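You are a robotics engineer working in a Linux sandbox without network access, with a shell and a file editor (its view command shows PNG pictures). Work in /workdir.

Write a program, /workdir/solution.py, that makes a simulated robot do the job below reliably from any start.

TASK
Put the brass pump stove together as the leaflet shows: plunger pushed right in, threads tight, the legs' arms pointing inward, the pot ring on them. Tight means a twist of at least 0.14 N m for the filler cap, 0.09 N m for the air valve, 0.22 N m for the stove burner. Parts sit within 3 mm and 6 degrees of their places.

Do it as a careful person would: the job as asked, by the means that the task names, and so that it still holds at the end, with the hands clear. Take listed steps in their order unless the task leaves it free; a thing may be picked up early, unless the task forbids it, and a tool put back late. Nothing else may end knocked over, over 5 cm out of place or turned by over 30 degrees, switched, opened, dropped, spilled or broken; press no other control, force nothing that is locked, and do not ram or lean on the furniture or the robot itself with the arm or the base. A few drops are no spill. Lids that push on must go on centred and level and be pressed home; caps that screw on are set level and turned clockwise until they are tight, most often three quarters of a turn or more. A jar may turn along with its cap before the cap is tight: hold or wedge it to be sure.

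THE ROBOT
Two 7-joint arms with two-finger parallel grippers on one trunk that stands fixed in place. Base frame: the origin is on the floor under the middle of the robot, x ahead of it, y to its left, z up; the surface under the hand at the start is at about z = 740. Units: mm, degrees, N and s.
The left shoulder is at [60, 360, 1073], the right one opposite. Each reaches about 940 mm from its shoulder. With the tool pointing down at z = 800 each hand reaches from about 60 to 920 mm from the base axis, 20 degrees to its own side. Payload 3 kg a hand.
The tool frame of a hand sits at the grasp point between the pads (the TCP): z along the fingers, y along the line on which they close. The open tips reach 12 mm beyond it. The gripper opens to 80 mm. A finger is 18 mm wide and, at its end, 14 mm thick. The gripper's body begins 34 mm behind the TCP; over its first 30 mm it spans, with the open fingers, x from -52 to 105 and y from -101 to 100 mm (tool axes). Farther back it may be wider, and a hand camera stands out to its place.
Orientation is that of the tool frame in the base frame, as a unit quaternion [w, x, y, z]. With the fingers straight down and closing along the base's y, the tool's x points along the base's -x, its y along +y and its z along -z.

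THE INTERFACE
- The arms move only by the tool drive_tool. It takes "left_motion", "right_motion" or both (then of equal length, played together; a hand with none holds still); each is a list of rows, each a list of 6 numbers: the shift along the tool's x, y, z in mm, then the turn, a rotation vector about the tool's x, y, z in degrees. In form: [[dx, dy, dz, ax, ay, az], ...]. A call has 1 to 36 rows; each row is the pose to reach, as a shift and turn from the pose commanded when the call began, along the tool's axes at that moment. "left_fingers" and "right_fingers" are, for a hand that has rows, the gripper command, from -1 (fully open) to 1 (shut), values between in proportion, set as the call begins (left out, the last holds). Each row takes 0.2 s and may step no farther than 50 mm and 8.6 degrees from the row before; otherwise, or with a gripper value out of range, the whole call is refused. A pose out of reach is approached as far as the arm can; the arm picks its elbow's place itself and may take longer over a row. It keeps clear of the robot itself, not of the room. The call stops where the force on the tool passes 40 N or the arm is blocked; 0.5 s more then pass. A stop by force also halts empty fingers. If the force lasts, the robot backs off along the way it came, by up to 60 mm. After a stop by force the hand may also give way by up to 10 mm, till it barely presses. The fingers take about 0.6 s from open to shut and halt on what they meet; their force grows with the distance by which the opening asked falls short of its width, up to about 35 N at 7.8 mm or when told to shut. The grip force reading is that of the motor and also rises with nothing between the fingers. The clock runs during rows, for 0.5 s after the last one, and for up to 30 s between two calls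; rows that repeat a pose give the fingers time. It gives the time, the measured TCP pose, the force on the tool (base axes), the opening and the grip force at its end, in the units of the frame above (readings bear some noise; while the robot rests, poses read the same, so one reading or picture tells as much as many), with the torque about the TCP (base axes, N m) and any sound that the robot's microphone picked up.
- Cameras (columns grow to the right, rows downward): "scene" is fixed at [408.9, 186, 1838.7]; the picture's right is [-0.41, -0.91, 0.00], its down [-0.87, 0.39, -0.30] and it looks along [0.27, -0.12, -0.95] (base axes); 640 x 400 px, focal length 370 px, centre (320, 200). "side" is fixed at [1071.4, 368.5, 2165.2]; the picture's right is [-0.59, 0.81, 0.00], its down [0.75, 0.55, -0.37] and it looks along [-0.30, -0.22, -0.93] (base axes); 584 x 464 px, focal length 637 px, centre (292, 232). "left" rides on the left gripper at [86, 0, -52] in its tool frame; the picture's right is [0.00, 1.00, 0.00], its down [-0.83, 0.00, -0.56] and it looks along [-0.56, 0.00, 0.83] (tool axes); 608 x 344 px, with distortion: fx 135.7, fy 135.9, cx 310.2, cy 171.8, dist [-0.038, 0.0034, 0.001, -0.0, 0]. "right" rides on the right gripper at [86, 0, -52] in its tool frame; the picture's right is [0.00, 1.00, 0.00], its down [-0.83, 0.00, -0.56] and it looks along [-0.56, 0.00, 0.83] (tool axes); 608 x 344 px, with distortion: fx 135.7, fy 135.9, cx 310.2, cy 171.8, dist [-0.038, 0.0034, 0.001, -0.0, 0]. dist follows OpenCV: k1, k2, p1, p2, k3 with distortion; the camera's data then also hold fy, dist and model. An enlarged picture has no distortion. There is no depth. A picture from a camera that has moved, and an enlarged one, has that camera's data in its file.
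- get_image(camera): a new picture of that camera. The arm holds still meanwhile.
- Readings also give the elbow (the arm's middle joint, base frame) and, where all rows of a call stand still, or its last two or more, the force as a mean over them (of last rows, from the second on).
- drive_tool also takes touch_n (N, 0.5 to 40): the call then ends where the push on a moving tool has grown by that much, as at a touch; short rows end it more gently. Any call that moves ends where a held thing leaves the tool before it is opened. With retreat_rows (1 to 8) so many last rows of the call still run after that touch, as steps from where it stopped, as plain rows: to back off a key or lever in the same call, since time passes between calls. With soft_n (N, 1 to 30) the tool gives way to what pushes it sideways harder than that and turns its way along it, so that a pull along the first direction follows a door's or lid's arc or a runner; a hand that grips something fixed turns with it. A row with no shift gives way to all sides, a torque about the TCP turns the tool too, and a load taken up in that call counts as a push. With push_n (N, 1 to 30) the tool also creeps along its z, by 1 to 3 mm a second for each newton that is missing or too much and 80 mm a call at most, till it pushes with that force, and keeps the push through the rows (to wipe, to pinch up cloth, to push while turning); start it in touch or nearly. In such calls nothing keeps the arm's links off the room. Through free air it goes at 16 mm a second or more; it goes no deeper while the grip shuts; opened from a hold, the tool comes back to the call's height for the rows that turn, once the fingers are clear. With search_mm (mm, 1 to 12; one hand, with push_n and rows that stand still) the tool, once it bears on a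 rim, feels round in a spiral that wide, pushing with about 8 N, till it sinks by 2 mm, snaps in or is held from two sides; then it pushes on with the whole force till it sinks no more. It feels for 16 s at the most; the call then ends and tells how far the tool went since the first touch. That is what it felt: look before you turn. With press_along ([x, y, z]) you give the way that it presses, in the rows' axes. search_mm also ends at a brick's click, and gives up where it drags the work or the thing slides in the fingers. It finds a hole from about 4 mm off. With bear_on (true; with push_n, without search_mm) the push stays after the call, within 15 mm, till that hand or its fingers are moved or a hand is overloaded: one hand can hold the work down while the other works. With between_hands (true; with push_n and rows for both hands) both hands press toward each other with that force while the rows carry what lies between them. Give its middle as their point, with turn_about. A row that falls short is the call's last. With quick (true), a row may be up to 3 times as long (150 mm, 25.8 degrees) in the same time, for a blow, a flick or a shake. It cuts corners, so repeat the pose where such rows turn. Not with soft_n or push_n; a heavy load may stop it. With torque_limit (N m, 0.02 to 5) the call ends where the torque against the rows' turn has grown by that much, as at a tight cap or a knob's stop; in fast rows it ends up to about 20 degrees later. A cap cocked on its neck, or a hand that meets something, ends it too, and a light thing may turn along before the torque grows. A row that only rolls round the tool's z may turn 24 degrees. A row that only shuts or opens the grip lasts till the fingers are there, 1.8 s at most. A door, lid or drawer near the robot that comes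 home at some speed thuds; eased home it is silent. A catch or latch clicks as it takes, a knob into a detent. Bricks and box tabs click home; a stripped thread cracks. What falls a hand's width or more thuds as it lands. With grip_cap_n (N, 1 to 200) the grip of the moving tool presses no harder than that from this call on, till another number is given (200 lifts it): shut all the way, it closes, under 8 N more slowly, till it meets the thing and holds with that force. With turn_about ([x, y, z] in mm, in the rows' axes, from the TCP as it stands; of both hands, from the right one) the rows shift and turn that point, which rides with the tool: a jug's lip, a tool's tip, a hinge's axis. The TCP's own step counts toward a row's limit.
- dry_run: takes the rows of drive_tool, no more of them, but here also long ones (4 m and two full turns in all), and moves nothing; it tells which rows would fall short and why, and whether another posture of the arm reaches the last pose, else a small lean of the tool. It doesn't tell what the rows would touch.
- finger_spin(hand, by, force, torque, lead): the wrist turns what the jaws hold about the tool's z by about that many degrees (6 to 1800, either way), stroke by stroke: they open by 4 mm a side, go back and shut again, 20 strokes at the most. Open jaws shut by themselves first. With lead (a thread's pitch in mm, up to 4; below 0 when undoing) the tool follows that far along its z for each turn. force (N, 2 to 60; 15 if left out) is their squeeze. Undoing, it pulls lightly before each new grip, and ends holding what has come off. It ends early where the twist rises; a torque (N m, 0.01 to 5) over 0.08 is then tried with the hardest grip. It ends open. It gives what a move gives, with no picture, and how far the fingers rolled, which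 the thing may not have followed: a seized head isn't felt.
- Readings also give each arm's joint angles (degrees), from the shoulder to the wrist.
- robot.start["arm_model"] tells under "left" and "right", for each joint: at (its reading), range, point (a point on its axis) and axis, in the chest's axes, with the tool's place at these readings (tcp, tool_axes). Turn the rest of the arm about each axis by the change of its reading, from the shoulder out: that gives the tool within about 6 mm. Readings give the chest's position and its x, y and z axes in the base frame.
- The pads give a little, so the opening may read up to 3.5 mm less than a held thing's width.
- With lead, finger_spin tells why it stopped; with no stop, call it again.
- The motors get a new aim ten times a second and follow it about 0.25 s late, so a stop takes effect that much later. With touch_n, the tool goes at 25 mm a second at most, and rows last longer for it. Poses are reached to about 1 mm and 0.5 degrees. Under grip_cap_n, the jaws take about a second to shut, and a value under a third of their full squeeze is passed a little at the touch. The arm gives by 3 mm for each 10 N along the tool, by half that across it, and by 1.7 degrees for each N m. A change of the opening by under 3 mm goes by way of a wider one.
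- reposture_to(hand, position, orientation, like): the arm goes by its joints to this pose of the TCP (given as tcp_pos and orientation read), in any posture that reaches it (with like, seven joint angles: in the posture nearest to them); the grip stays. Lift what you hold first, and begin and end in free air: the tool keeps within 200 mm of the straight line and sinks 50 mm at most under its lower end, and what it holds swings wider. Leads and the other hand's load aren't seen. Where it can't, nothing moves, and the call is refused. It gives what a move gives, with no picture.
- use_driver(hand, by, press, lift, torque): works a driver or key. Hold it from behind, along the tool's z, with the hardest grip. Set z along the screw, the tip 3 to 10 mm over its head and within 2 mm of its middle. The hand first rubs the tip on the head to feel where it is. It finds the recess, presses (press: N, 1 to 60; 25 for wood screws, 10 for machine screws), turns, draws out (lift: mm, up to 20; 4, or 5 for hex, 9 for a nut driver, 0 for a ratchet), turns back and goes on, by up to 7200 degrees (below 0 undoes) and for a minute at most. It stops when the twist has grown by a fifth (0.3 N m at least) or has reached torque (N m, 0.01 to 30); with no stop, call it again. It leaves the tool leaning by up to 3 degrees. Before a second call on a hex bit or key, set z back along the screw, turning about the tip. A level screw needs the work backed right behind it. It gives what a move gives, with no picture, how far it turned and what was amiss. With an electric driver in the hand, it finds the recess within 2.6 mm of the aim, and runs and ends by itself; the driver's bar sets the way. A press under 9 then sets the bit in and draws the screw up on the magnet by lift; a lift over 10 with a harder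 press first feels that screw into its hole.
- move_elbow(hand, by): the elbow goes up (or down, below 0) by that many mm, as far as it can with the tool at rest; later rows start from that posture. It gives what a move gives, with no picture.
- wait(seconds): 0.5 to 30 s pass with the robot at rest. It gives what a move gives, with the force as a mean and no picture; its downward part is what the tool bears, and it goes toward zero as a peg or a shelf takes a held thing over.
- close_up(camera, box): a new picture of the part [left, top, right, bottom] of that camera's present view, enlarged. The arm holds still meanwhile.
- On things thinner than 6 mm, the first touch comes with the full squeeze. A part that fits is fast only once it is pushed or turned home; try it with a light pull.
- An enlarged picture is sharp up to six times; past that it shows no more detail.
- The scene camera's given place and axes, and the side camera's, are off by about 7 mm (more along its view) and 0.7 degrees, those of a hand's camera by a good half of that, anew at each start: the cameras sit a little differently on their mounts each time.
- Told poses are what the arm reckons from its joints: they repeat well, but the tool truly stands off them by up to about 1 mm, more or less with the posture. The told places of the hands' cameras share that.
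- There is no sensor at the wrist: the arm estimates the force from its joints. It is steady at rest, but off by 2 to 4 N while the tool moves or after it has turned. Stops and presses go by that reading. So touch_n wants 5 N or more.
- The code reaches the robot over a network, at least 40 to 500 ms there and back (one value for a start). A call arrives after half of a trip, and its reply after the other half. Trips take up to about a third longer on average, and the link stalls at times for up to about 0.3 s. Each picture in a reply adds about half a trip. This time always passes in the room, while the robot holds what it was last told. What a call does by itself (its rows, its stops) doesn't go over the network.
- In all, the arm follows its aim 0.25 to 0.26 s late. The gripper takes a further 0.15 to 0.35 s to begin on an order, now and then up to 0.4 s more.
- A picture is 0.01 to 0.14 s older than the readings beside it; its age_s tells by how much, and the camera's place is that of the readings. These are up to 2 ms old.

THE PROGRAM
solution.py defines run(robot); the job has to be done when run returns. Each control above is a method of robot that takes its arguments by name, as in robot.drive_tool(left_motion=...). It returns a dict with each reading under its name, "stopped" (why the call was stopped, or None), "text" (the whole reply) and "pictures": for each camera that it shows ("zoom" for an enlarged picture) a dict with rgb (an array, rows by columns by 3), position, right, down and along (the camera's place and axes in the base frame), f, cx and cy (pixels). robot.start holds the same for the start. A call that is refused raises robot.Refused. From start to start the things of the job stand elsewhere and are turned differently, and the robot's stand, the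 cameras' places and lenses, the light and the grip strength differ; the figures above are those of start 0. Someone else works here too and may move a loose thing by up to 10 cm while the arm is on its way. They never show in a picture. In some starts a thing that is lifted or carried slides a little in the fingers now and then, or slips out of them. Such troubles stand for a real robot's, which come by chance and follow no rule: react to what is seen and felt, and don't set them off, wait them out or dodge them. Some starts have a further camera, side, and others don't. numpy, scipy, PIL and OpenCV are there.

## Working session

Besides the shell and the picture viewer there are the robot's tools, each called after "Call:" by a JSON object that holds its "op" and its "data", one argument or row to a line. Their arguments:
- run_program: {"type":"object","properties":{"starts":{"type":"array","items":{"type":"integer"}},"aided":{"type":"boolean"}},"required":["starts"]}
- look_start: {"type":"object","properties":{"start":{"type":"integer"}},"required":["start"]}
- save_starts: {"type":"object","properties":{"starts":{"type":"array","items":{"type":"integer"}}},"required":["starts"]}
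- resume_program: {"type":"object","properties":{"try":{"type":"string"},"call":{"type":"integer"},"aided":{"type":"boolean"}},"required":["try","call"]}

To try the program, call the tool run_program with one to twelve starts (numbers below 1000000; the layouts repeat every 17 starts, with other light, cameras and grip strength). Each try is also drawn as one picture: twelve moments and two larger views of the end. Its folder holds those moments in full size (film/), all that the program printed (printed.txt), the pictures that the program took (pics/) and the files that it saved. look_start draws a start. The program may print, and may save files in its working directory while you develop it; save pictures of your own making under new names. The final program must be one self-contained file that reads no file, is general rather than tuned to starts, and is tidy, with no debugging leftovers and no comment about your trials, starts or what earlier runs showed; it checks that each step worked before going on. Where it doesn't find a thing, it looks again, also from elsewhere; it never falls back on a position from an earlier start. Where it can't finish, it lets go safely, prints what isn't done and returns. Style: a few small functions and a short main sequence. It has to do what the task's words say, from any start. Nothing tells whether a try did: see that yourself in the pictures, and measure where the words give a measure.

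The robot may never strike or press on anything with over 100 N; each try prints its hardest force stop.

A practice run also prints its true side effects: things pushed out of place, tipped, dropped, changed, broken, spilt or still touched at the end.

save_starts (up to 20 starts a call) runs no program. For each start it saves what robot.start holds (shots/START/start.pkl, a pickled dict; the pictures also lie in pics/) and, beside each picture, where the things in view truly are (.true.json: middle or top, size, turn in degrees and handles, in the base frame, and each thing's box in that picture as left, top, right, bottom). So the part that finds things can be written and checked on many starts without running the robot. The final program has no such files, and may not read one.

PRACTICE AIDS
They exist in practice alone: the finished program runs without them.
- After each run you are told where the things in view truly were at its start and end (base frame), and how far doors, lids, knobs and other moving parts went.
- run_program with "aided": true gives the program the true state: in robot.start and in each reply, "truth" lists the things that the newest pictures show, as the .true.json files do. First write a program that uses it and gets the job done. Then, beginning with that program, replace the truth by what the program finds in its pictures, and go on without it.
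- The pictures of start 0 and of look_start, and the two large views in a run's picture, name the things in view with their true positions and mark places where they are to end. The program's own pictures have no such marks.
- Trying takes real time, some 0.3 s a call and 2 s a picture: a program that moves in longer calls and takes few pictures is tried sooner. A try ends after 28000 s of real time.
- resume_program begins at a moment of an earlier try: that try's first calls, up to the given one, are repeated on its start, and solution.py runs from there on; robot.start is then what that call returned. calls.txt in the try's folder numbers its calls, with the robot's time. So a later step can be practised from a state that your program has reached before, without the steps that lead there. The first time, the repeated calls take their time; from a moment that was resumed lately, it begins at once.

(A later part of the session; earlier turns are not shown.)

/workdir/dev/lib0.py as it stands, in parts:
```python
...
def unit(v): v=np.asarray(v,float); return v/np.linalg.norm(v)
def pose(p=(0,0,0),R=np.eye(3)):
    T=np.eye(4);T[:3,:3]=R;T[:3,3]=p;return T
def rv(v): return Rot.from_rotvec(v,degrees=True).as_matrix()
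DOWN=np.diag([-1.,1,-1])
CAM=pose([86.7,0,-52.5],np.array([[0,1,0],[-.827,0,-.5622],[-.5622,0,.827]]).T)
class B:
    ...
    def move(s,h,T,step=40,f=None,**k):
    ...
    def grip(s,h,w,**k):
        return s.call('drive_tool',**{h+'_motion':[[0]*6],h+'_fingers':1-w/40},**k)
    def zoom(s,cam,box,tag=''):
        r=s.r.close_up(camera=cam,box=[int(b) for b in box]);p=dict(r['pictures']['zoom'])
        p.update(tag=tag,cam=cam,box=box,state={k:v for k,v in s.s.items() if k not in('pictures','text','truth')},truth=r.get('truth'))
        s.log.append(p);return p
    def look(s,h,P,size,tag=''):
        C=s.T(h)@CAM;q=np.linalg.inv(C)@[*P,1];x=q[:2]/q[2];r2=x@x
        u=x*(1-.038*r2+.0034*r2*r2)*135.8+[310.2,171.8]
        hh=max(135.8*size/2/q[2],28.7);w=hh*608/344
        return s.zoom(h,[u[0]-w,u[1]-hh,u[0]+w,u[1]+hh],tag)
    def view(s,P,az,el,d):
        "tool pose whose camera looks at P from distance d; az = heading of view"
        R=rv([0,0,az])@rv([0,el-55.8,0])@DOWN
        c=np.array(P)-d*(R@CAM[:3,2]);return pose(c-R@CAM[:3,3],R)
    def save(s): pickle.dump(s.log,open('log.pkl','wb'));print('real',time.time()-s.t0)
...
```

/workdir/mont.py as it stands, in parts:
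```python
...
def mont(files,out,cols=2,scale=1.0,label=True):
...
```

View /workdir/v/a.png

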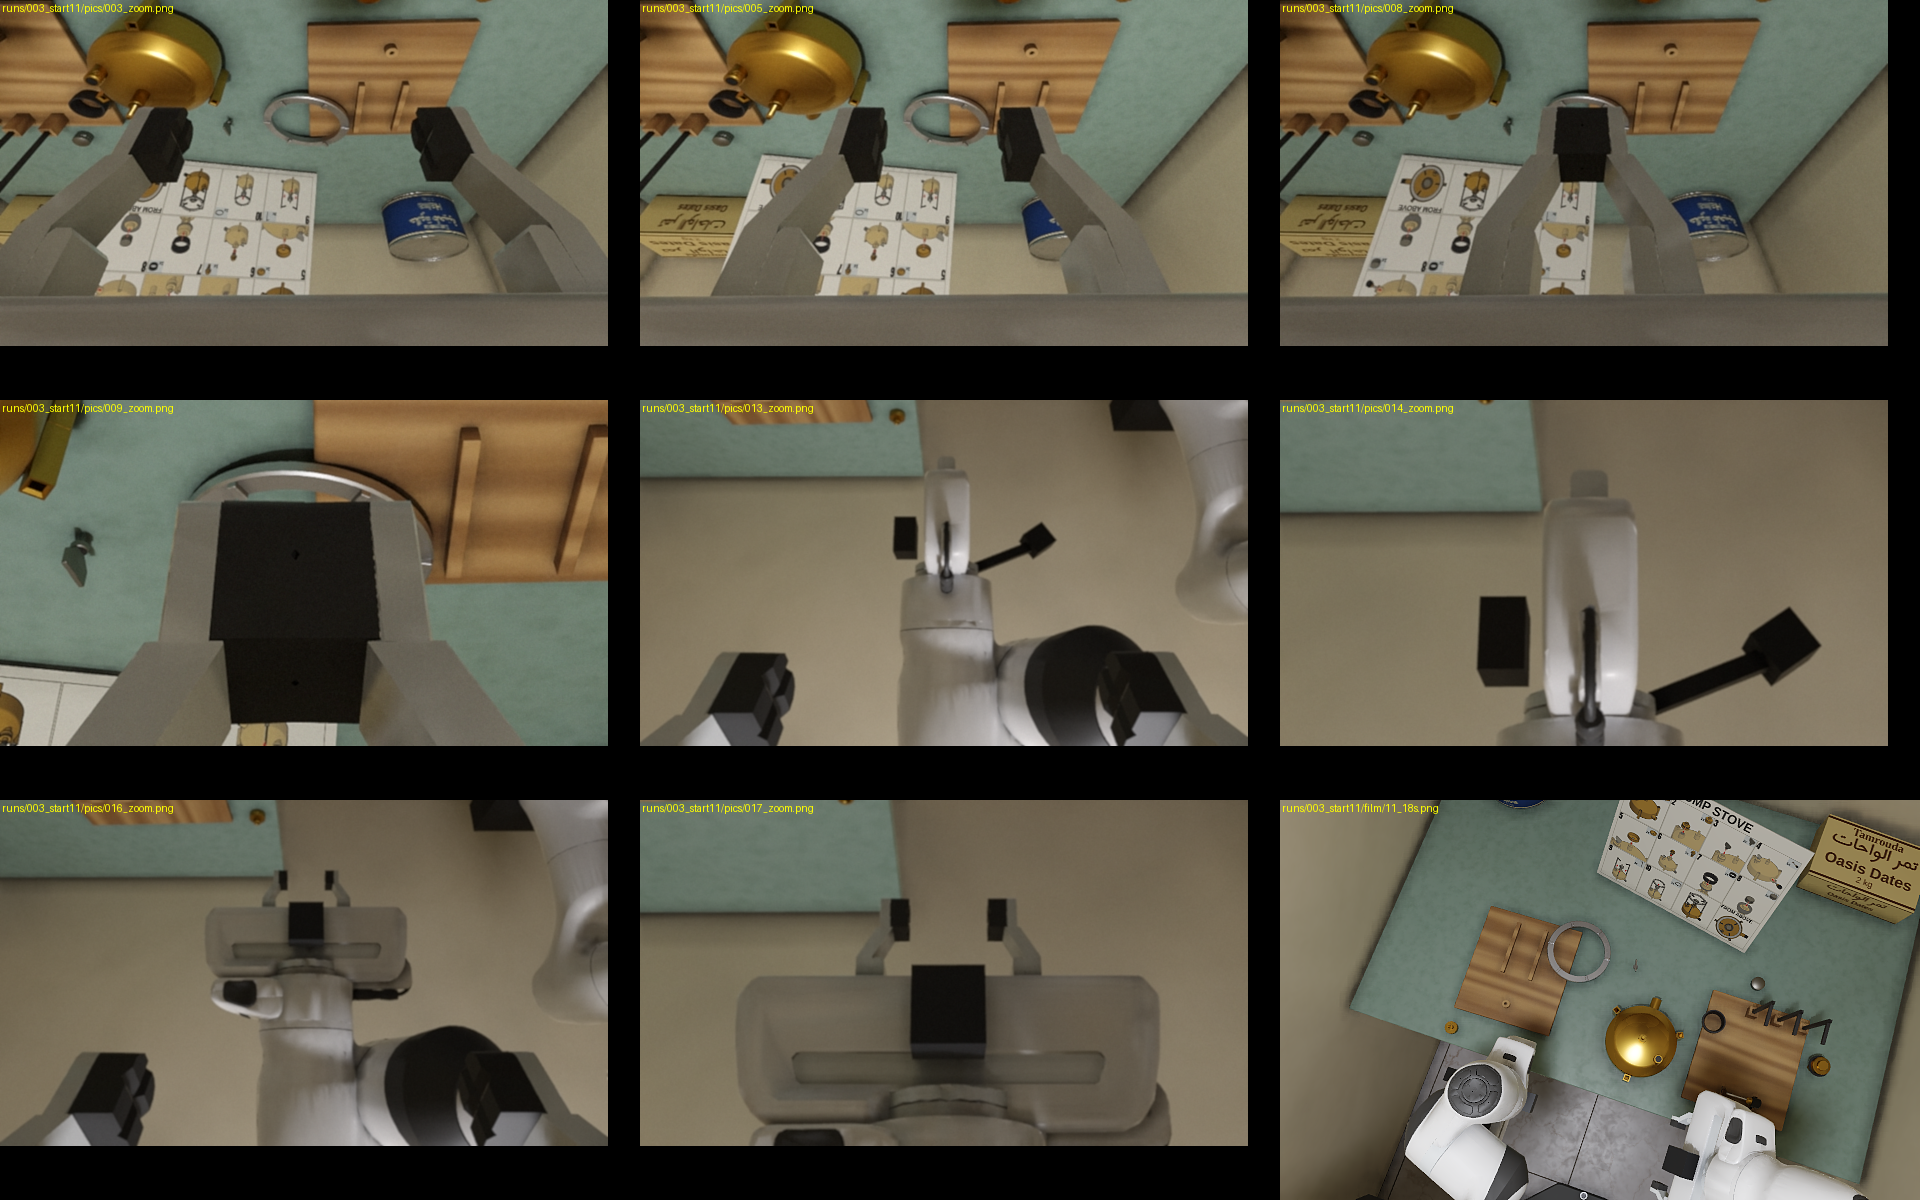

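```bash
cd /workdir; cat > dev/e2.py <<'E'
def run(robot):
    b=B(robot)
    P=np.array([697,-2,810.])
    for h,s in(('left',1),('right',-1)):
        o='right' if s>0 else 'left'
        b.move(o,pose([400,-s*450,1100],DOWN))
        for w in (80,0):
            b.grip(h,w);b.zoom(h,[220,185,400,287],'fing')
        b.zoom(h,[260,205,361,262],'fing')
        b.grip(h,80)
        L=[1080,50,850]
        for az,el,d in[(0,35,450),(-30,35,450),(-50,45,400),(-20,55,400),(10,25,420)]:
            T=b.view(L,az*s,el,d);T[0,3]-=60;T[2,3]=max(T[2,3],1030)
            b.move(h,T);b.look(h,L,400,'cal')
        for az in (-70,-35,0,35,70):
            b.move(h,pose([680,s*150,1050],rv([0,0,az])@DOWN));b.zoom(h,[110,40,510,266],'cal')
        for az,el,d in[(0,25,260),(0,55,260),(-40,85,280),(-45,28,280),(-90,45,300),(-110,65,300)]:
            if s<0 and az==-45:el=40
            b.move(h,b.view(P,az*s,el,d));b.look(h,P,200,'tank');b.look(h,P+[0,0,25],0,'tank')
            b.zoom(h,[110,40,510,266],'cal')
    b.save()
E
cat dev/lib0.py dev/e2.py > solution.py
```

```text
(no output)
```

Call:
{"op": "run_program", "data": {
  "starts": [11],
  "aided": true
}}

```text
start 11: the program ran to its end; ended at 120 s after 102 calls; force stops 0; side effects: none; picture: runs/004_start11/film.png
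truly, at the start (base frame, mm): brass stove tank middle [705.0, -2.0, 798.0], turned -3.0 degrees; pump plunger middle [651.0, -256.0, 773.0], turned -180.0 degrees; spirit dish middle [585.0, 286.0, 746.0], turned -112.0 degrees; flame ring middle [801.0, -150.0, 761.0], turned 100.0 degrees; flame spreader middle [928.0, -228.0, 748.0], turned -72.0 degrees; stove leg middle [824.0, -230.0, 838.0], turned 0.0 degrees; stove leg middle [824.0, -290.0, 838.0], turned 0.0 degrees; stove leg middle [824.0, -350.0, 838.0], turned 0.0 degrees; pot ring middle [865.0, 207.0, 756.0], turned -86.0 degrees; filler cap middle [591.0, 434.0, 751.0], turned -84.0 degrees; air valve middle [873.0, 65.0, 754.0], turned 14.0 degrees; stove burner middle [775.0, -402.0, 774.0], turned -162.0 degrees; burner board middle [745.0, -250.0, 761.0], turned -90.0 degrees; grate board middle [777.0, 331.0, 752.0], turned -88.0 degrees
truly, at the end (base frame, mm): brass stove tank middle [705.0, -2.0, 798.0], turned -3.0 degrees; pump plunger middle [651.0, -256.0, 773.0], turned -180.0 degrees; spirit dish middle [585.0, 286.0, 746.0], turned -112.0 degrees; flame ring middle [801.0, -150.0, 761.0], turned 100.0 degrees; flame spreader middle [928.0, -228.0, 748.0], turned -72.0 degrees; stove leg middle [824.0, -230.0, 838.0], turned 0.0 degrees; stove leg middle [824.0, -290.0, 838.0], turned 0.0 degrees; stove leg middle [824.0, -350.0, 838.0], turned 0.0 degrees; pot ring middle [865.0, 207.0, 756.0], turned -86.0 degrees; filler cap middle [591.0, 434.0, 751.0], turned -84.0 degrees; air valve middle [873.0, 65.0, 754.0], turned 14.0 degrees; stove burner middle [775.0, -402.0, 774.0], turned -162.0 degrees; burner board middle [745.0, -250.0, 761.0], turned -90.0 degrees
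move left [ 899.  194. 1097.] None [-25.8  26.9   3.7]
move left [ 887.   99. 1126.] None [-87.2 -50.9 -11.4]
move left [ 717.  -18. 1001.] None [-27.3   5.5 -20.7]
move left [ 714.   45. 1016.] None [-2.  -0.4  0.3]
move right [ 751.   50. 1090.] None [1.4 1.2 2.3]
move right [ 787.  -84. 1090.] None [ 0.3 -1.8 -1.1]
move right [ 899.  -94. 1097.] None [-39.  -39.3   7.4]
move right [8.870e+02 1.000e+00 1.126e+03] None [-95.8  41.2  -6.4]
move right [ 717.   14. 1001.] None [-27.3  -7.2 -19.9]
real 97.6113772392273
```

```bash
cd /workdir; python3 -c "
import pickle;from mont import mont
L=pickle.load(open('runs/004_start11/log.pkl','rb'))
t=[p['rgb'][::-1,::-1].copy() for p in L if p['tag']=='tank']
mont(t[0::2],'v/a.png',3);mont(t[1::2],'v/b.png',3)"
```

```text
(no output)
```

View /workdir/v/a.png

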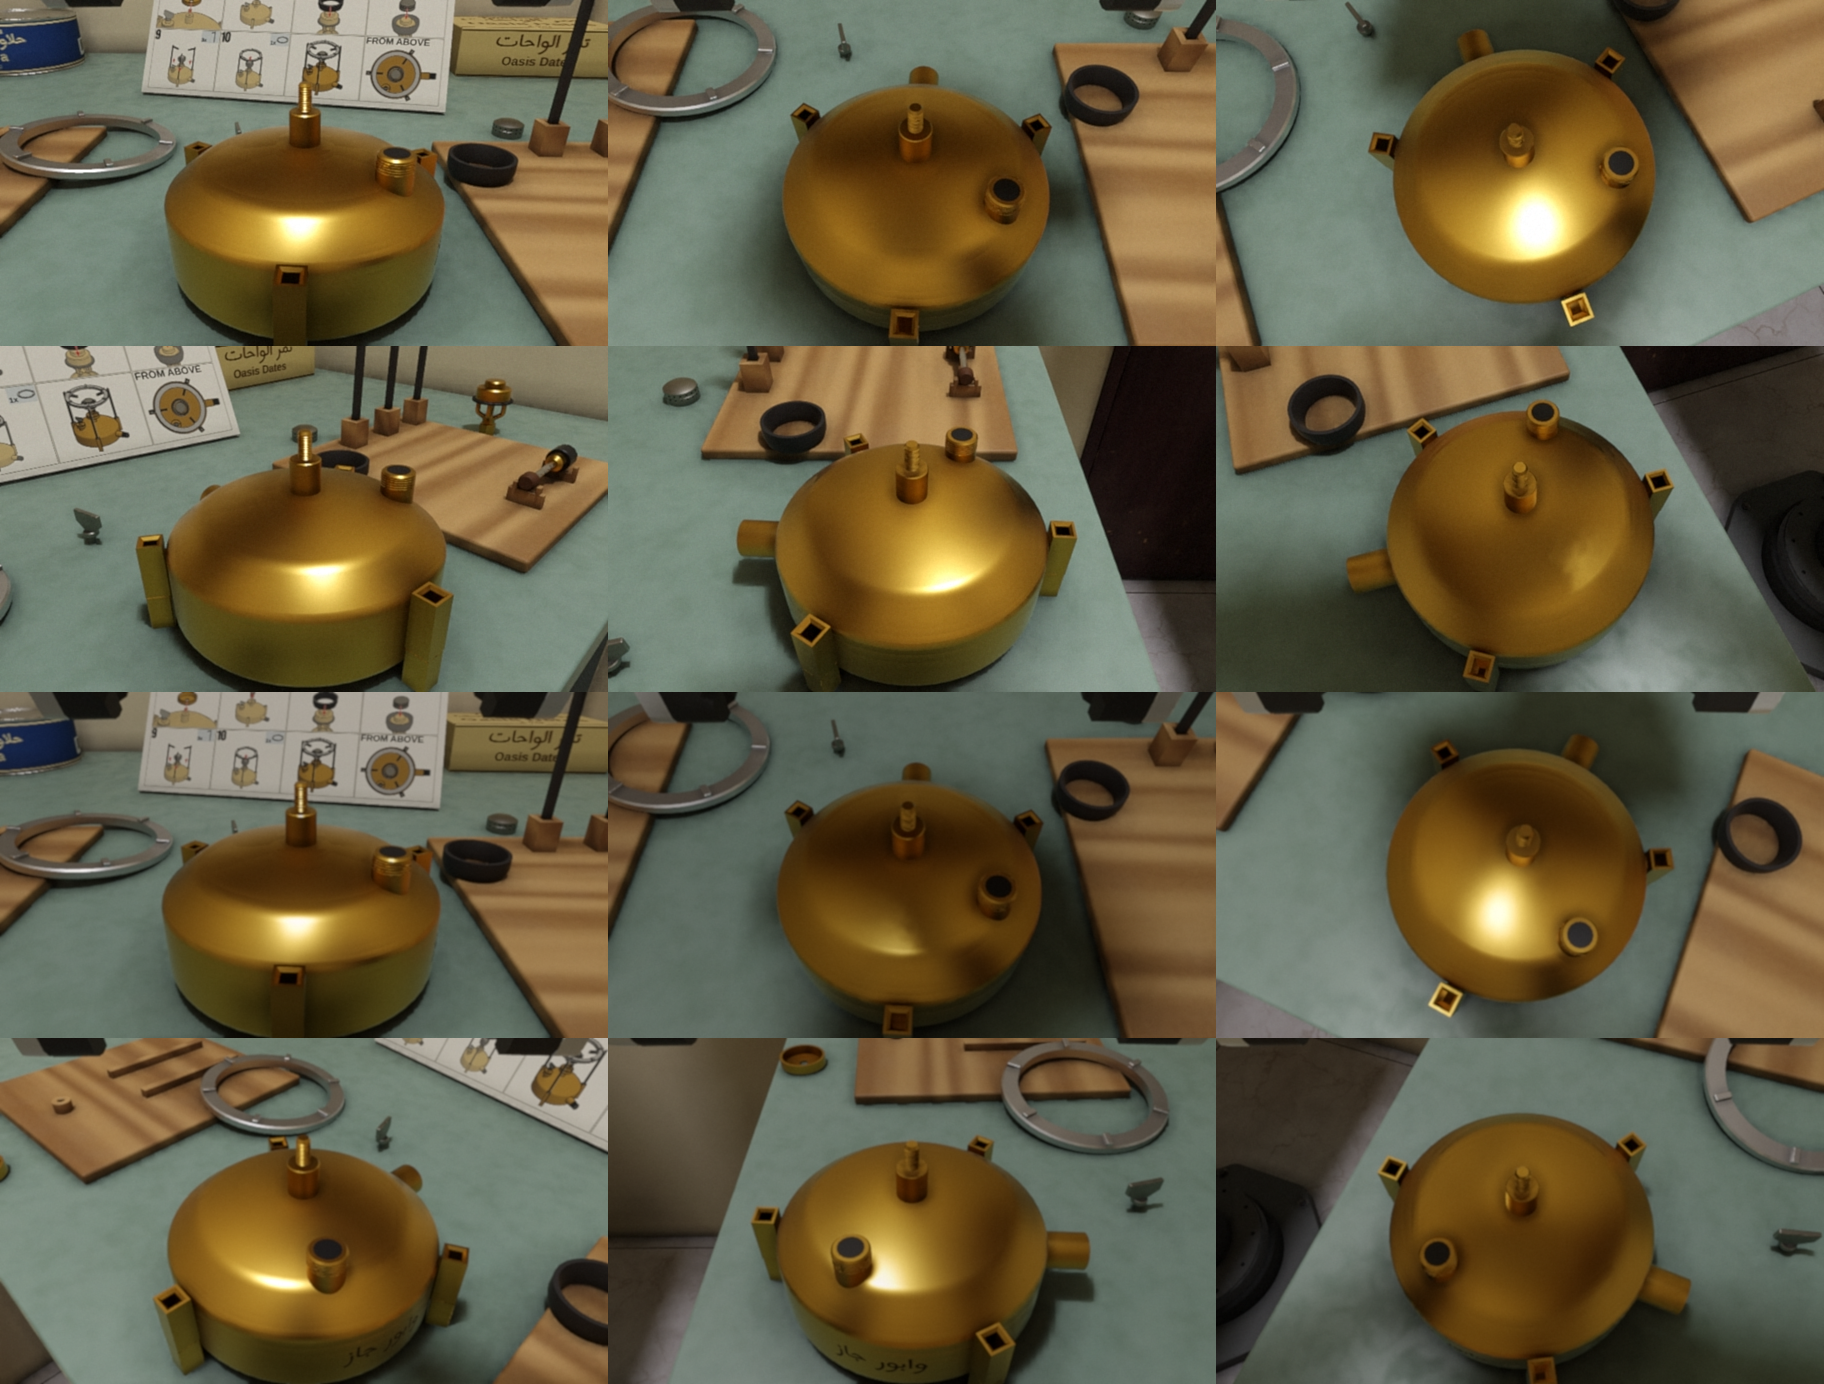

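```bash
cd /workdir; cat > dev/ba.py <<'E'
import sys;sys.path.insert(0,'/workdir/dev');sys.path.insert(0,'/workdir')
from lib0 import *
from scipy.optimize import least_squares
def camT(p):
    R=np.array([p['right'],p['down'],p['along']]).T;return pose(p['position'],Rot.from_matrix(R).as_matrix())
def toolT(st,h):
    q=st[h+'_orientation'];return pose(st[h+'_tcp_pos'],Rot.from_quat([*q[1:],q[0]]).as_matrix())
AM=pickle.load(open('/workdir/shots/11/start.pkl','rb'))['arm_model']
def fk(h,q):
    m=AM[h];T=np.eye(4)
    for a,p,ax,qi in zip(m['at'],m['point'],m['axis'],q):
        R=rv(unit(ax)*(qi-a));T=T@pose(p-R@p,R)
    return pose([0,0,1073])@T@pose(m['tcp'],np.array(m['tool_axes']).T)
def tracks(L):
    sift=cv2.SIFT_create(contrastThreshold=.02);F=[]
    for p in L:
        g=cv2.cvtColor(p['rgb'],cv2.COLOR_RGB2GRAY);k,d=sift.detectAndCompute(g,None)
        u=np.array([x.pt for x in k]).reshape(-1,2)+.25;r=np.c_[(u-[p['cx'],p['cy']])/p['f'],np.ones(len(u))];F.append((r,d))
    par={}
    def find(a):
        while par.setdefault(a,a)!=a:a=par[a]
        return a
    for i in range(len(L)):
        for j in range(i):
            Ti,Tj=camT(L[i]),camT(L[j]);b=Ti[:3,3]-Tj[:3,3]
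            if np.linalg.norm(b)<30 or len(F[i][0])<5 or len(F[j][0])<5:continue
            for m,n in cv2.BFMatcher().knnMatch(F[i][1],F[j][1],k=2):
                if m.distance>.7*n.distance:continue
                a=unit(Ti[:3,:3]@F[i][0][m.queryIdx]);c=unit(Tj[:3,:3]@F[j][0][m.trainIdx])
                if abs(unit(np.cross(b,a))@c)<.04:par[find((i,m.queryIdx))]=find((j,m.trainIdx))
    G={}
    for a in list(par):G.setdefault(find(a),[]).append(a)
    G=[g for g in G.values() if len(g)>=3 and len({i for i,_ in g})==len(g)]
    return np.array([(t,i,*F[i][0][k]) for t,g in enumerate(G) for i,k in g])
def six(x): return pose(x[:3],rv(x[3:]))
def poses(L,x,mode):
    out=[]
    for k,p in enumerate(L):
        h=p['cam'];o=0 if h=='left' else 1;T=p['T0']
        if mode==1:T=six(p['J']@x[12+o*7:19+o*7])@T
        if mode==2:T=T@six(x[12+k*6:18+k*6])
        out.append(T@six(x[o*6:o*6+6]))
    return np.array(out)
def solve(L,mode,O=None,x0=None):
    for p in L:
        p['T0']=camT(p);h=p['cam'];q=np.array(p['state'][h+'_joint angles']);A=np.linalg.inv(fk(h,q))
        D=[fk(h,q+.01*e)@A for e in np.eye(7)];p['J']=np.array([np.r_[d[:3,3],Rot.from_matrix(d[:3,:3]).as_rotvec(degrees=True)] for d in D]).T*100
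    if O is None:O=tracks(L)
    f=np.array([p['f'] for p in L])
    x=np.zeros(12+[0,14,6*len(L)][mode]);sig=np.r_[[5,5,5,.5,.5,.5]*2,[[],[.06]*14,[.5,.5,.5,.08,.08,.08]*len(L)][mode]]
    if x0 is not None:x[:12]=x0[:12]
    def res(x):
        t=np.unique(O[:,0],return_inverse=True)[1];i=O[:,1].astype(int)
        T=poses(L,x,mode)[i];d=np.einsum('nij,nj->ni',T[:,:3,:3],O[:,2:]);d/=np.linalg.norm(d,axis=1)[:,None]
        M=(np.eye(3)-d[:,:,None]*d[:,None])*(f[i]**2)[:,None,None];A=np.zeros((t.max()+1,3,3));b=np.zeros((t.max()+1,3))
        np.add.at(A,t,M);np.add.at(b,t,np.einsum('nij,nj->ni',M,T[:,:3,3]));X=np.linalg.solve(A,b[...,None])[...,0]
        c=np.einsum('nji,nj->ni',T[:,:3,:3],X[t]-T[:,:3,3]);return (c[:,:2]/c[:,2:]-O[:,2:4])*f[i][:,None]
    for th in ((10,3,1.5) if x0 is None else (3,)):
        e=np.abs(res(x)).max(1);O=O[~np.isin(O[:,0],O[e>th,0])]
        r=least_squares(lambda x:np.r_[res(x).ravel()/.3,x/sig],x,loss='soft_l1',max_nfev=15);x=r.x
    print(mode,len(O),'med',np.median(np.abs(res(x))).round(3),x[:26].round(2),'sd',np.sqrt(np.diag(np.linalg.inv(r.jac.T@r.jac)))[:12].round(2))
    return x,O
if __name__=='__main__':
    np.set_printoptions(suppress=True,linewidth=200)
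    L=[p for p in pickle.load(open(sys.argv[1]+'/log.pkl','rb')) if p['tag']!='fing' and p['cam'] in('left','right')]
    X=np.array([np.linalg.inv(toolT(p['state'],p['cam']))@camT(p) for p in L]);print(X.mean(0).round(4),X.std(0)[:3,3])
    print('fk err',np.array([fk(p['cam'],p['state'][p['cam']+'_joint angles'])[:3,3]-p['state'][p['cam']+'_tcp_pos'] for p in L])[::8].round(1))
    x,O=solve(L,0);x1,_=solve(L,1,O,x)
    for p,T,T0 in zip(L,poses(L,x1,1),poses(L,x1,0)):p['T']=T
    print(np.array([(a@np.linalg.inv(CAM)-b@np.linalg.inv(CAM))[:3,3] for a,b in zip(poses(L,x1,1),poses(L,x1,0))])[::4].round(2))
    pickle.dump(L,open(sys.argv[1]+'/cal.pkl','wb'))
E
time python3 dev/ba.py runs/004_start11
```

```text
[[ -0.0011  -0.8274  -0.5616  86.455 ]
 [  1.      -0.0009  -0.0006  -0.2203]
 [ -0.      -0.5616   0.8274 -52.4427]
 [  0.       0.       0.       1.    ]] [0.57352504 0.62036622 0.40696026]
fk err [[ 0.1  0.6 -0.6]
 [-0.1  0.1 -0.2]
 [-0.  -0.2 -0.3]
 [ 0.2 -0.2  0.2]
 [-0.4  0.4  0.1]
 [ 0.3 -0.8  0.2]
 [ 0.7 -0.1  0.3]]
0 6793 med 0.214 [-0.38 -3.77  3.87  0.26  0.53 -0.12 -0.41 -0.32  2.37  0.15  0.04  0.13] sd [0.07 0.08 0.07 0.01 0.01 0.   0.07 0.08 0.07 0.01 0.01 0.01]
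1 6793 med 0.181 [ 0.04 -5.06  4.95  0.22  0.43  0.01  0.58 -1.26  3.61  0.15 -0.36  0.67  0.05 -0.08 -0.11  0.04  0.07 -0.1   0.01  0.02 -0.09 -0.02 -0.01 -0.01  0.01 -0.63] sd [0.12 0.1  0.09 0.01 0.03 0.05 0.54 0.11 0.12 0.01 0.21 0.3 ]
[[ 0.27  0.31  0.85]
 [ 0.32  0.3   0.99]
 [ 0.35  0.36  0.71]
 [ 0.32  0.23  0.72]
 [ 0.25 -0.34  0.66]
 [ 0.49  0.8   0.53]
 [ 0.38  0.39  0.45]
 [-0.09  0.    1.22]
 [-0.    0.09  1.3 ]
 [ 0.02 -0.01  1.02]
 [ 0.16  0.19  0.94]
 [ 0.06  0.1   1.13]
 [ 0.15  0.03  0.91]
 [ 0.09 -0.03  0.96]]
real	0m20.099s
user	0m32.672s
sys	0m0.908s
```

```bash
cd /workdir; cat > /tmp/a.py <<'E'
import sys;sys.path.insert(0,'dev')
from ba import *
np.set_printoptions(suppress=True,linewidth=200)
L=pickle.load(open('runs/004_start11/log.pkl','rb'))
for p in L[:25]:
    X=np.linalg.inv(CAM)@np.linalg.inv(toolT(p['state'],p['cam']))@camT(p)
    print(p['tag'],p['position'],(CAM@X)[:3,3].round(1),Rot.from_matrix(X[:3,:3]).as_rotvec(degrees=True).round(2),p['f'],p['cx'],p['cy'],np.array(p['box']).astype(int))
for h in('left','right'):
  o=[]
  for s in range(17):
    st=pickle.load(open(f'shots/{s}/start.pkl','rb'));X=np.linalg.inv(toolT(st,h))@camT(st['pictures'][h])
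    m=st['arm_model'][h];X2=np.linalg.inv(pose(np.array(m['tcp'])+[0,0,1073],np.array(m['tool_axes']).T))@camT(st['pictures'][h])
    o.append(np.r_[X[:3,3],X[:3,2],X2[:3,3],X2[:3,2],st['pictures'][h]['cx'],st['pictures'][h]['cy'],st['pictures'][h]['fy']])
  print(np.mean(o,0).round(4),np.std(o,0).round(4))
E
python3 /tmp/a.py
```

```text
fing [ 501.9  282.6 1120.5] [ 86.4  -0.3 -52.4] [ 0.08 -0.01  0.11] 439.8 304.6 -42.7 [220 185 400 287]
fing [ 501.9  282.6 1120.5] [ 86.4  -0.3 -52.4] [ 0.08 -0.01  0.11] 439.8 304.6 -42.7 [220 185 400 287]
fing [ 501.9  282.6 1120.5] [ 86.4  -0.3 -52.4] [ 0.08 -0.01  0.11] 799.7 302.0 -195.8 [260 205 361 262]
cal [ 651.5   49.  1107.8] [ 86.1   0.  -52.5] [-0.01 -0.07 -0.02] 416.2 306.3 142.4 [213 127 406 236]
cal [ 701.8  235.3 1108.4] [ 86.3   0.9 -52.2] [ 0.17  0.01 -0.14] 411.0 277.1 152.1 [221 123 416 234]
cal [ 791.1  257.7 1123.7] [ 86.5  -0.4 -51.9] [ 0.12 -0.08 -0.06] 371.0 267.6 149.7 [215 119 430 241]
cal [ 790.9  257.6 1124.2] [ 86.5  -0.2 -52.1] [ 0.06 -0.13  0.01] 371.2 267.6 148.2 [215 120 430 241]
cal [ 646.2  -16.2 1030.6] [ 86.2  -0.2 -52.5] [ 0.14 -0.07  0.05] 394.8 315.4 155.8 [205 120 408 235]
cal [ 650.4  229.6 1103.4] [ 86.1  -0.3 -52.4] [-0.02 -0.07 -0.03] 186.1 304.3 202.9 [110  40 510 266]
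cal [ 609.4  198.7 1102.5] [ 86.6   0.2 -52.1] [ 0.04 -0.2   0.17] 186.1 304.3 202.9 [110  40 510 266]
cal [ 593.2  150.3 1101.6] [ 86.3   0.3 -51.8] [ 0.1  -0.09  0.22] 186.1 304.3 202.9 [110  40 510 266]
cal [ 608.8  100.7 1102.3] [ 86.8   0.1 -52.5] [ 0.06 -0.11  0.15] 186.1 304.3 202.9 [110  40 510 266]
cal [ 650.7   68.5 1102. ] [ 86.6   0.1 -52.3] [-0.03 -0.08  0.19] 186.1 304.3 202.9 [110  40 510 266]
tank [461.4  -2.3 921.1] [ 86.2  -0.5 -51.9] [ 0.19 -0.05 -0.02] 437.6 304.6 175.8 [218 119 402 223]
tank [461.5  -2.3 921.3] [ 86.   -0.5 -52.1] [ 0.21 -0.02 -0.05] 801.9 304.9 106.1 [259 154 361 212]
cal [461.5  -2.4 921.3] [ 86.   -0.6 -52.1] [ 0.21 -0.02 -0.06] 186.1 304.3 202.9 [110  40 510 266]
tank [ 548.5   -2.6 1022.4] [ 85.4   0.2 -51.9] [-0.05  0.07 -0.08] 435.5 302.9 172.4 [218 120 403 224]
tank [ 548.5   -2.6 1022.4] [ 85.4   0.2 -51.9] [-0.12  0.09 -0.08] 810.6 302.3 120.4 [260 152 361 209]
cal [ 548.4   -2.6 1022.4] [ 85.5   0.2 -51.9] [-0.12  0.09 -0.09] 186.1 304.3 202.9 [110  40 510 266]
tank [ 622.    13.2 1065. ] [ 86.9  -1.2 -52.2] [0.01 0.04 0.17] 447.8 297.6 179.2 [222 119 402 221]
tank [ 621.9   13.1 1065.1] [ 87.   -1.3 -52.3] [0.02 0.03 0.17] 811.3 290.0 156.6 [262 146 363 203]
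cal [ 621.9   13.1 1065.1] [ 87.   -1.3 -52.3] [0.01 0.03 0.17] 186.1 304.3 202.9 [110  40 510 266]
tank [522.3 172.  941.3] [ 85.8  -0.1 -52.4] [ 0.26 -0.07 -0.14] 472.6 306.5 174.3 [224 123 395 220]
tank [522.4 171.9 941.5] [ 85.6  -0.1 -52.5] [ 0.29 -0.09 -0.14] 810.6 308.2 108.4 [259 154 360 211]
cal [522.4 171.8 941.5] [ 85.6  -0.1 -52.5] [ 0.29 -0.09 -0.14] 186.1 304.3 202.9 [110  40 510 266]
[ 86.3522   0.0412 -52.3834  -0.5619   0.0005   0.8272  86.3737   0.0107 -52.3239  -0.562    0.0002   0.8271 310.2    171.8    135.9   ] [0.2356 0.2241 0.1708 0.0009 0.0011 0.0006 0.243  0.2208 0.141  0.0008 0.0009 0.0006 0.     0.     0.    ]
[ 86.3713   0.1349 -52.6502  -0.562    0.0002   0.8271  86.4214   0.0409 -52.6431  -0.562    0.0002   0.8271 310.2    171.8    135.9   ] [0.5982 0.6055 0.2365 0.0009 0.0008 0.0006 0.6324 0.554  0.171  0.0008 0.0009 0.0005 0.     0.     0.    ]
```

```bash
cd /workdir; cat > /tmp/a.py <<'E'
import sys;sys.path.insert(0,'dev')
import ba
from ba import *
np.set_printoptions(suppress=True,linewidth=200)
L=[p for p in pickle.load(open('runs/004_start11/log.pkl','rb')) if p['tag']!='fing']
O=tracks(L)
x,O1=solve(L,0,O)
old=ba.camT
C=pose([86.4,0,-52.5],CAM[:3,:3])
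ba.camT=lambda p:toolT(p['state'],p['cam'])@C
solve(L,0,O);solve(L,1,O)
ba.camT=old
LL=[p for p in L if p['cam']=='left'];
O=tracks(LL);x,O=solve(LL,0,O);x2,O=solve(LL,2,O,x)
for k,p in enumerate(LL):print(p['tag'],p['f'],(O[:,1]==k).sum(),x2[12+6*k:18+6*k].round(2))
E
time python3 /tmp/a.py
```

```text
0 6793 med 0.214 [-0.38 -3.77  3.87  0.26  0.53 -0.12 -0.41 -0.32  2.37  0.15  0.04  0.13] sd [0.07 0.08 0.07 0.01 0.01 0.   0.07 0.08 0.07 0.01 0.01 0.01]
0 3587 med 0.319 [ 0.35 -2.99  3.69  0.45  0.48 -0.2   0.21 -0.73  2.21  0.11 -0.04  0.15] sd [0.12 0.16 0.13 0.01 0.01 0.01 0.12 0.15 0.13 0.01 0.01 0.01]
1 5739 med 0.295 [ 0.78 -5.5   5.05  0.29  0.29  0.12 -0.31 -2.29  6.59  0.21 -0.27  0.63  0.03 -0.11 -0.44  0.12  0.13 -0.16 -0.03  0.4  -0.11 -0.09 -0.21 -0.    0.08 -0.36] sd [0.15 0.16 0.12 0.01 0.04 0.06 0.64 0.15 0.15 0.01 0.24 0.36]
0 3642 med 0.203 [-0.87 -2.43  2.73  0.28  0.53 -0.06  0.    0.    0.    0.    0.    0.  ] sd [0.09 0.11 0.09 0.01 0.01 0.01 5.   5.   5.   0.5  0.5  0.5 ]
2 3642 med 0.104 [-0.5  -3.68  4.48  0.28  0.5  -0.1  -0.   -0.    0.   -0.   -0.    0.    0.06 -0.08  0.36 -0.02 -0.   -0.02  0.55  0.24  0.13  0.05  0.01 -0.   -0.48  0.54] sd [0.27 0.46 0.56 0.04 0.05 0.05 5.   5.   5.   0.5  0.5  0.5 ]
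cal 416.2 426 [ 0.06 -0.08  0.36 -0.02 -0.   -0.02]
cal 411.0 441 [ 0.55  0.24  0.13  0.05  0.01 -0.  ]
cal 371.0 410 [-0.48  0.54  0.56  0.04  0.    0.01]
cal 371.2 402 [-0.31  0.84  0.28  0.07 -0.04  0.01]
cal 394.8 414 [ 0.48  0.04 -0.09  0.02 -0.04  0.01]
cal 186.1 113 [ 0.11 -0.21  0.07  0.05  0.    0.05]
cal 186.1 125 [ 0.27 -0.05 -0.38  0.04 -0.05  0.02]
cal 186.1 132 [-0.1   0.19 -0.16  0.03 -0.02  0.01]
cal 186.1 130 [-0.56 -0.05 -0.15  0.02  0.01 -0.02]
cal 186.1 70 [ 0.02 -1.    0.05 -0.   -0.06 -0.06]
tank 437.6 190 [-0.11  0.07  0.23 -0.01 -0.01  0.02]
tank 801.9 106 [ 0.25  0.1  -0.03 -0.03 -0.01 -0.01]
cal 186.1 117 [-0.16 -0.22  0.2   0.03  0.01 -0.01]
tank 435.5 13 [-0.09  0.35  0.79 -0.    0.04 -0.06]
tank 810.6 6 [-0.01  0.08 -0.02 -0.01  0.   -0.01]
cal 186.1 77 [ 0.1  -0.46 -0.17 -0.   -0.06 -0.06]
tank 447.8 10 [ 0.06 -0.06  0.49 -0.   -0.    0.06]
tank 811.3 5 [-0.14  0.04  0.15 -0.   -0.02  0.01]
cal 186.1 32 [ 0.49 -0.52 -0.25 -0.01 -0.14  0.  ]
tank 472.6 113 [-0.12 -0.19 -0.51 -0.03  0.14  0.04]
tank 810.6 22 [ 0.05  0.11 -1.27 -0.05  0.08  0.01]
cal 186.1 113 [ 0.01 -0.49 -0.27  0.03  0.07  0.11]
tank 506.2 10 [-0.02  0.02 -0.12 -0.02  0.02 -0.04]
tank 802.6 10 [ 0.02 -0.2   0.08 -0.08  0.03 -0.05]
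cal 186.1 71 [-0.18  0.08  0.2   0.07  0.07 -0.01]
tank 509.4 7 [ 0.02  0.39 -0.18 -0.11 -0.   -0.01]
tank 811.3 2 [ 0.06  0.51 -0.24 -0.07  0.01 -0.02]
cal 186.1 75 [-0.15 -0.25 -0.01 -0.02 -0.01  0.04]
real	0m38.060s
user	1m0.236s
sys	0m1.244s
```

```bash
cd /workdir; python3 -c "
import pickle,numpy as np;from mont import mont
L=pickle.load(open('runs/004_start11/log.pkl','rb'))
t=[(255*(p['rgb']/255)**.6).astype('u1') for p in L if p['tag']=='fing']
mont([t[0],t[2],t[3],t[5]],'v/a.png',2,1.5)"
```

```text
(no output)
```

View /workdir/v/a.png

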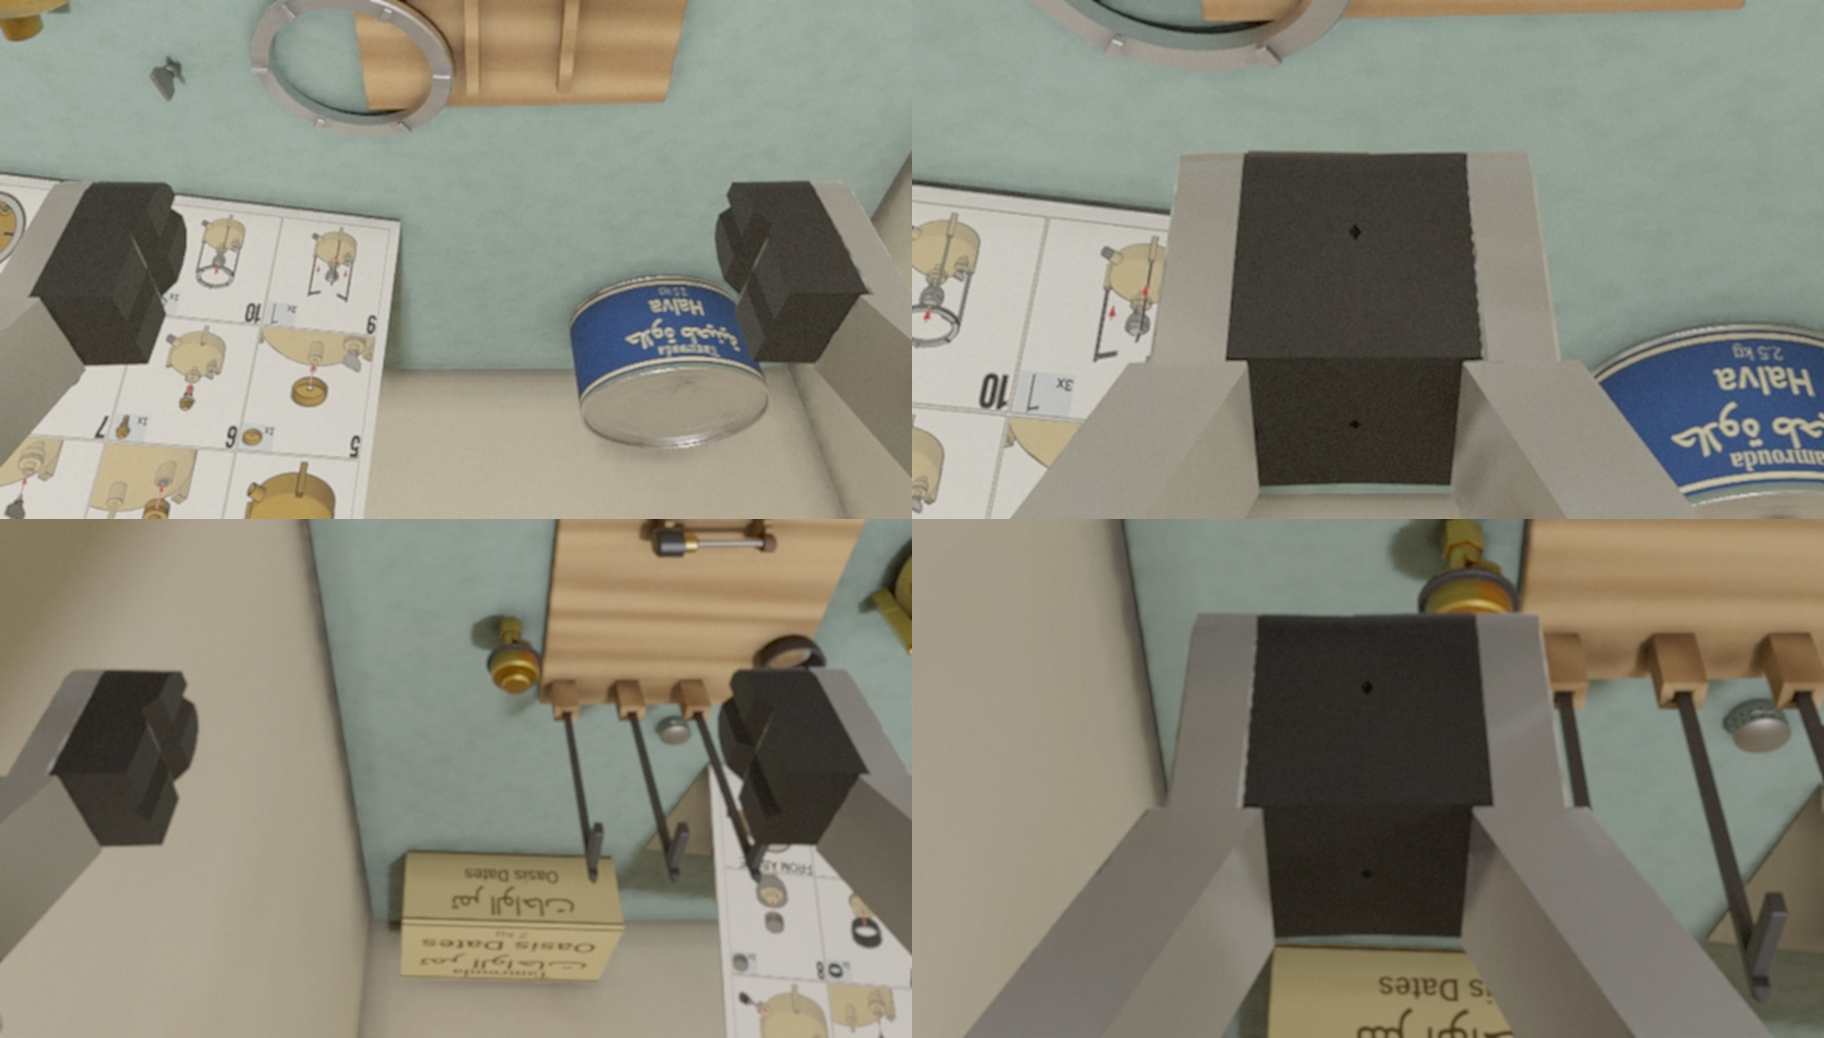

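```bash
cd /workdir; cat > dev/e3.py <<'E'
def run(robot):
    b=B(robot)
    for h,s in(('left',1),('right',-1)):
        o='right' if s>0 else 'left'
        b.move(o,pose([400,-s*450,1100],DOWN))
        b.move(h,pose([620,s*200,1080],DOWN))
        for w in (10,45,80):
            b.grip(h,w);b.zoom(h,[220,185,400,287] if w>10 else [260,205,361,262],'fing')
        for x,y,z,az in[(620,200,1080,0),(700,450,1100,-30),(690,20,1050,20),(740,250,1020,-70)]:
            b.move(h,pose([x,s*y,z],rv([0,0,az*s])@DOWN));b.look(h,[1060,50,830],420,'cal');b.look(h,[750,s*250,760],350,'cal')
    T={}
    for p in b.log:
        for t in p['truth']:T[t['name']]=t
    for n,t in T.items():
        P=np.array(t['centre']);h,s=('left',1) if P[1]>0 else ('right',-1);o='right' if s>0 else 'left'
        if 'board' in n:continue
        size=max(t['size'])*1.25
        if 'leg' in n or 'pot' in n or 'tank' in n: V=[(0,40,330),(-30,60,330)];size=max(t['size'])*1.1
        else: V=[(-20,60,220),(0,35,220)]
        if P[0]>830:continue
        b.move(o,pose([450,-s*450,1050],DOWN))
        for az,el,d in V:
            b.move(h,b.view(P,az*s,el,d));b.look(h,P,size,n)
        if P[0]<740 or 'leg' in n or 'tank' in n or 'pot' in n:
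            d=P[0]-450
            b.move(h,b.view(P,0,25,d))
            b.move(h,b.view(P,0,2,d));b.look(h,P,size*(.7 if 'tank' in n else .5 if 'pot' in n or 'plung' in n else 1),n)
            if 'leg' in n: b.look(h,P+[0,0,70],0,n)
            b.move(h,b.view(P,0,25,d))
        b.move(h,pose([550,P[1],1050],DOWN))
    b.save()
E
cat dev/lib0.py dev/e3.py > solution.py
```

```text
(no output)
```

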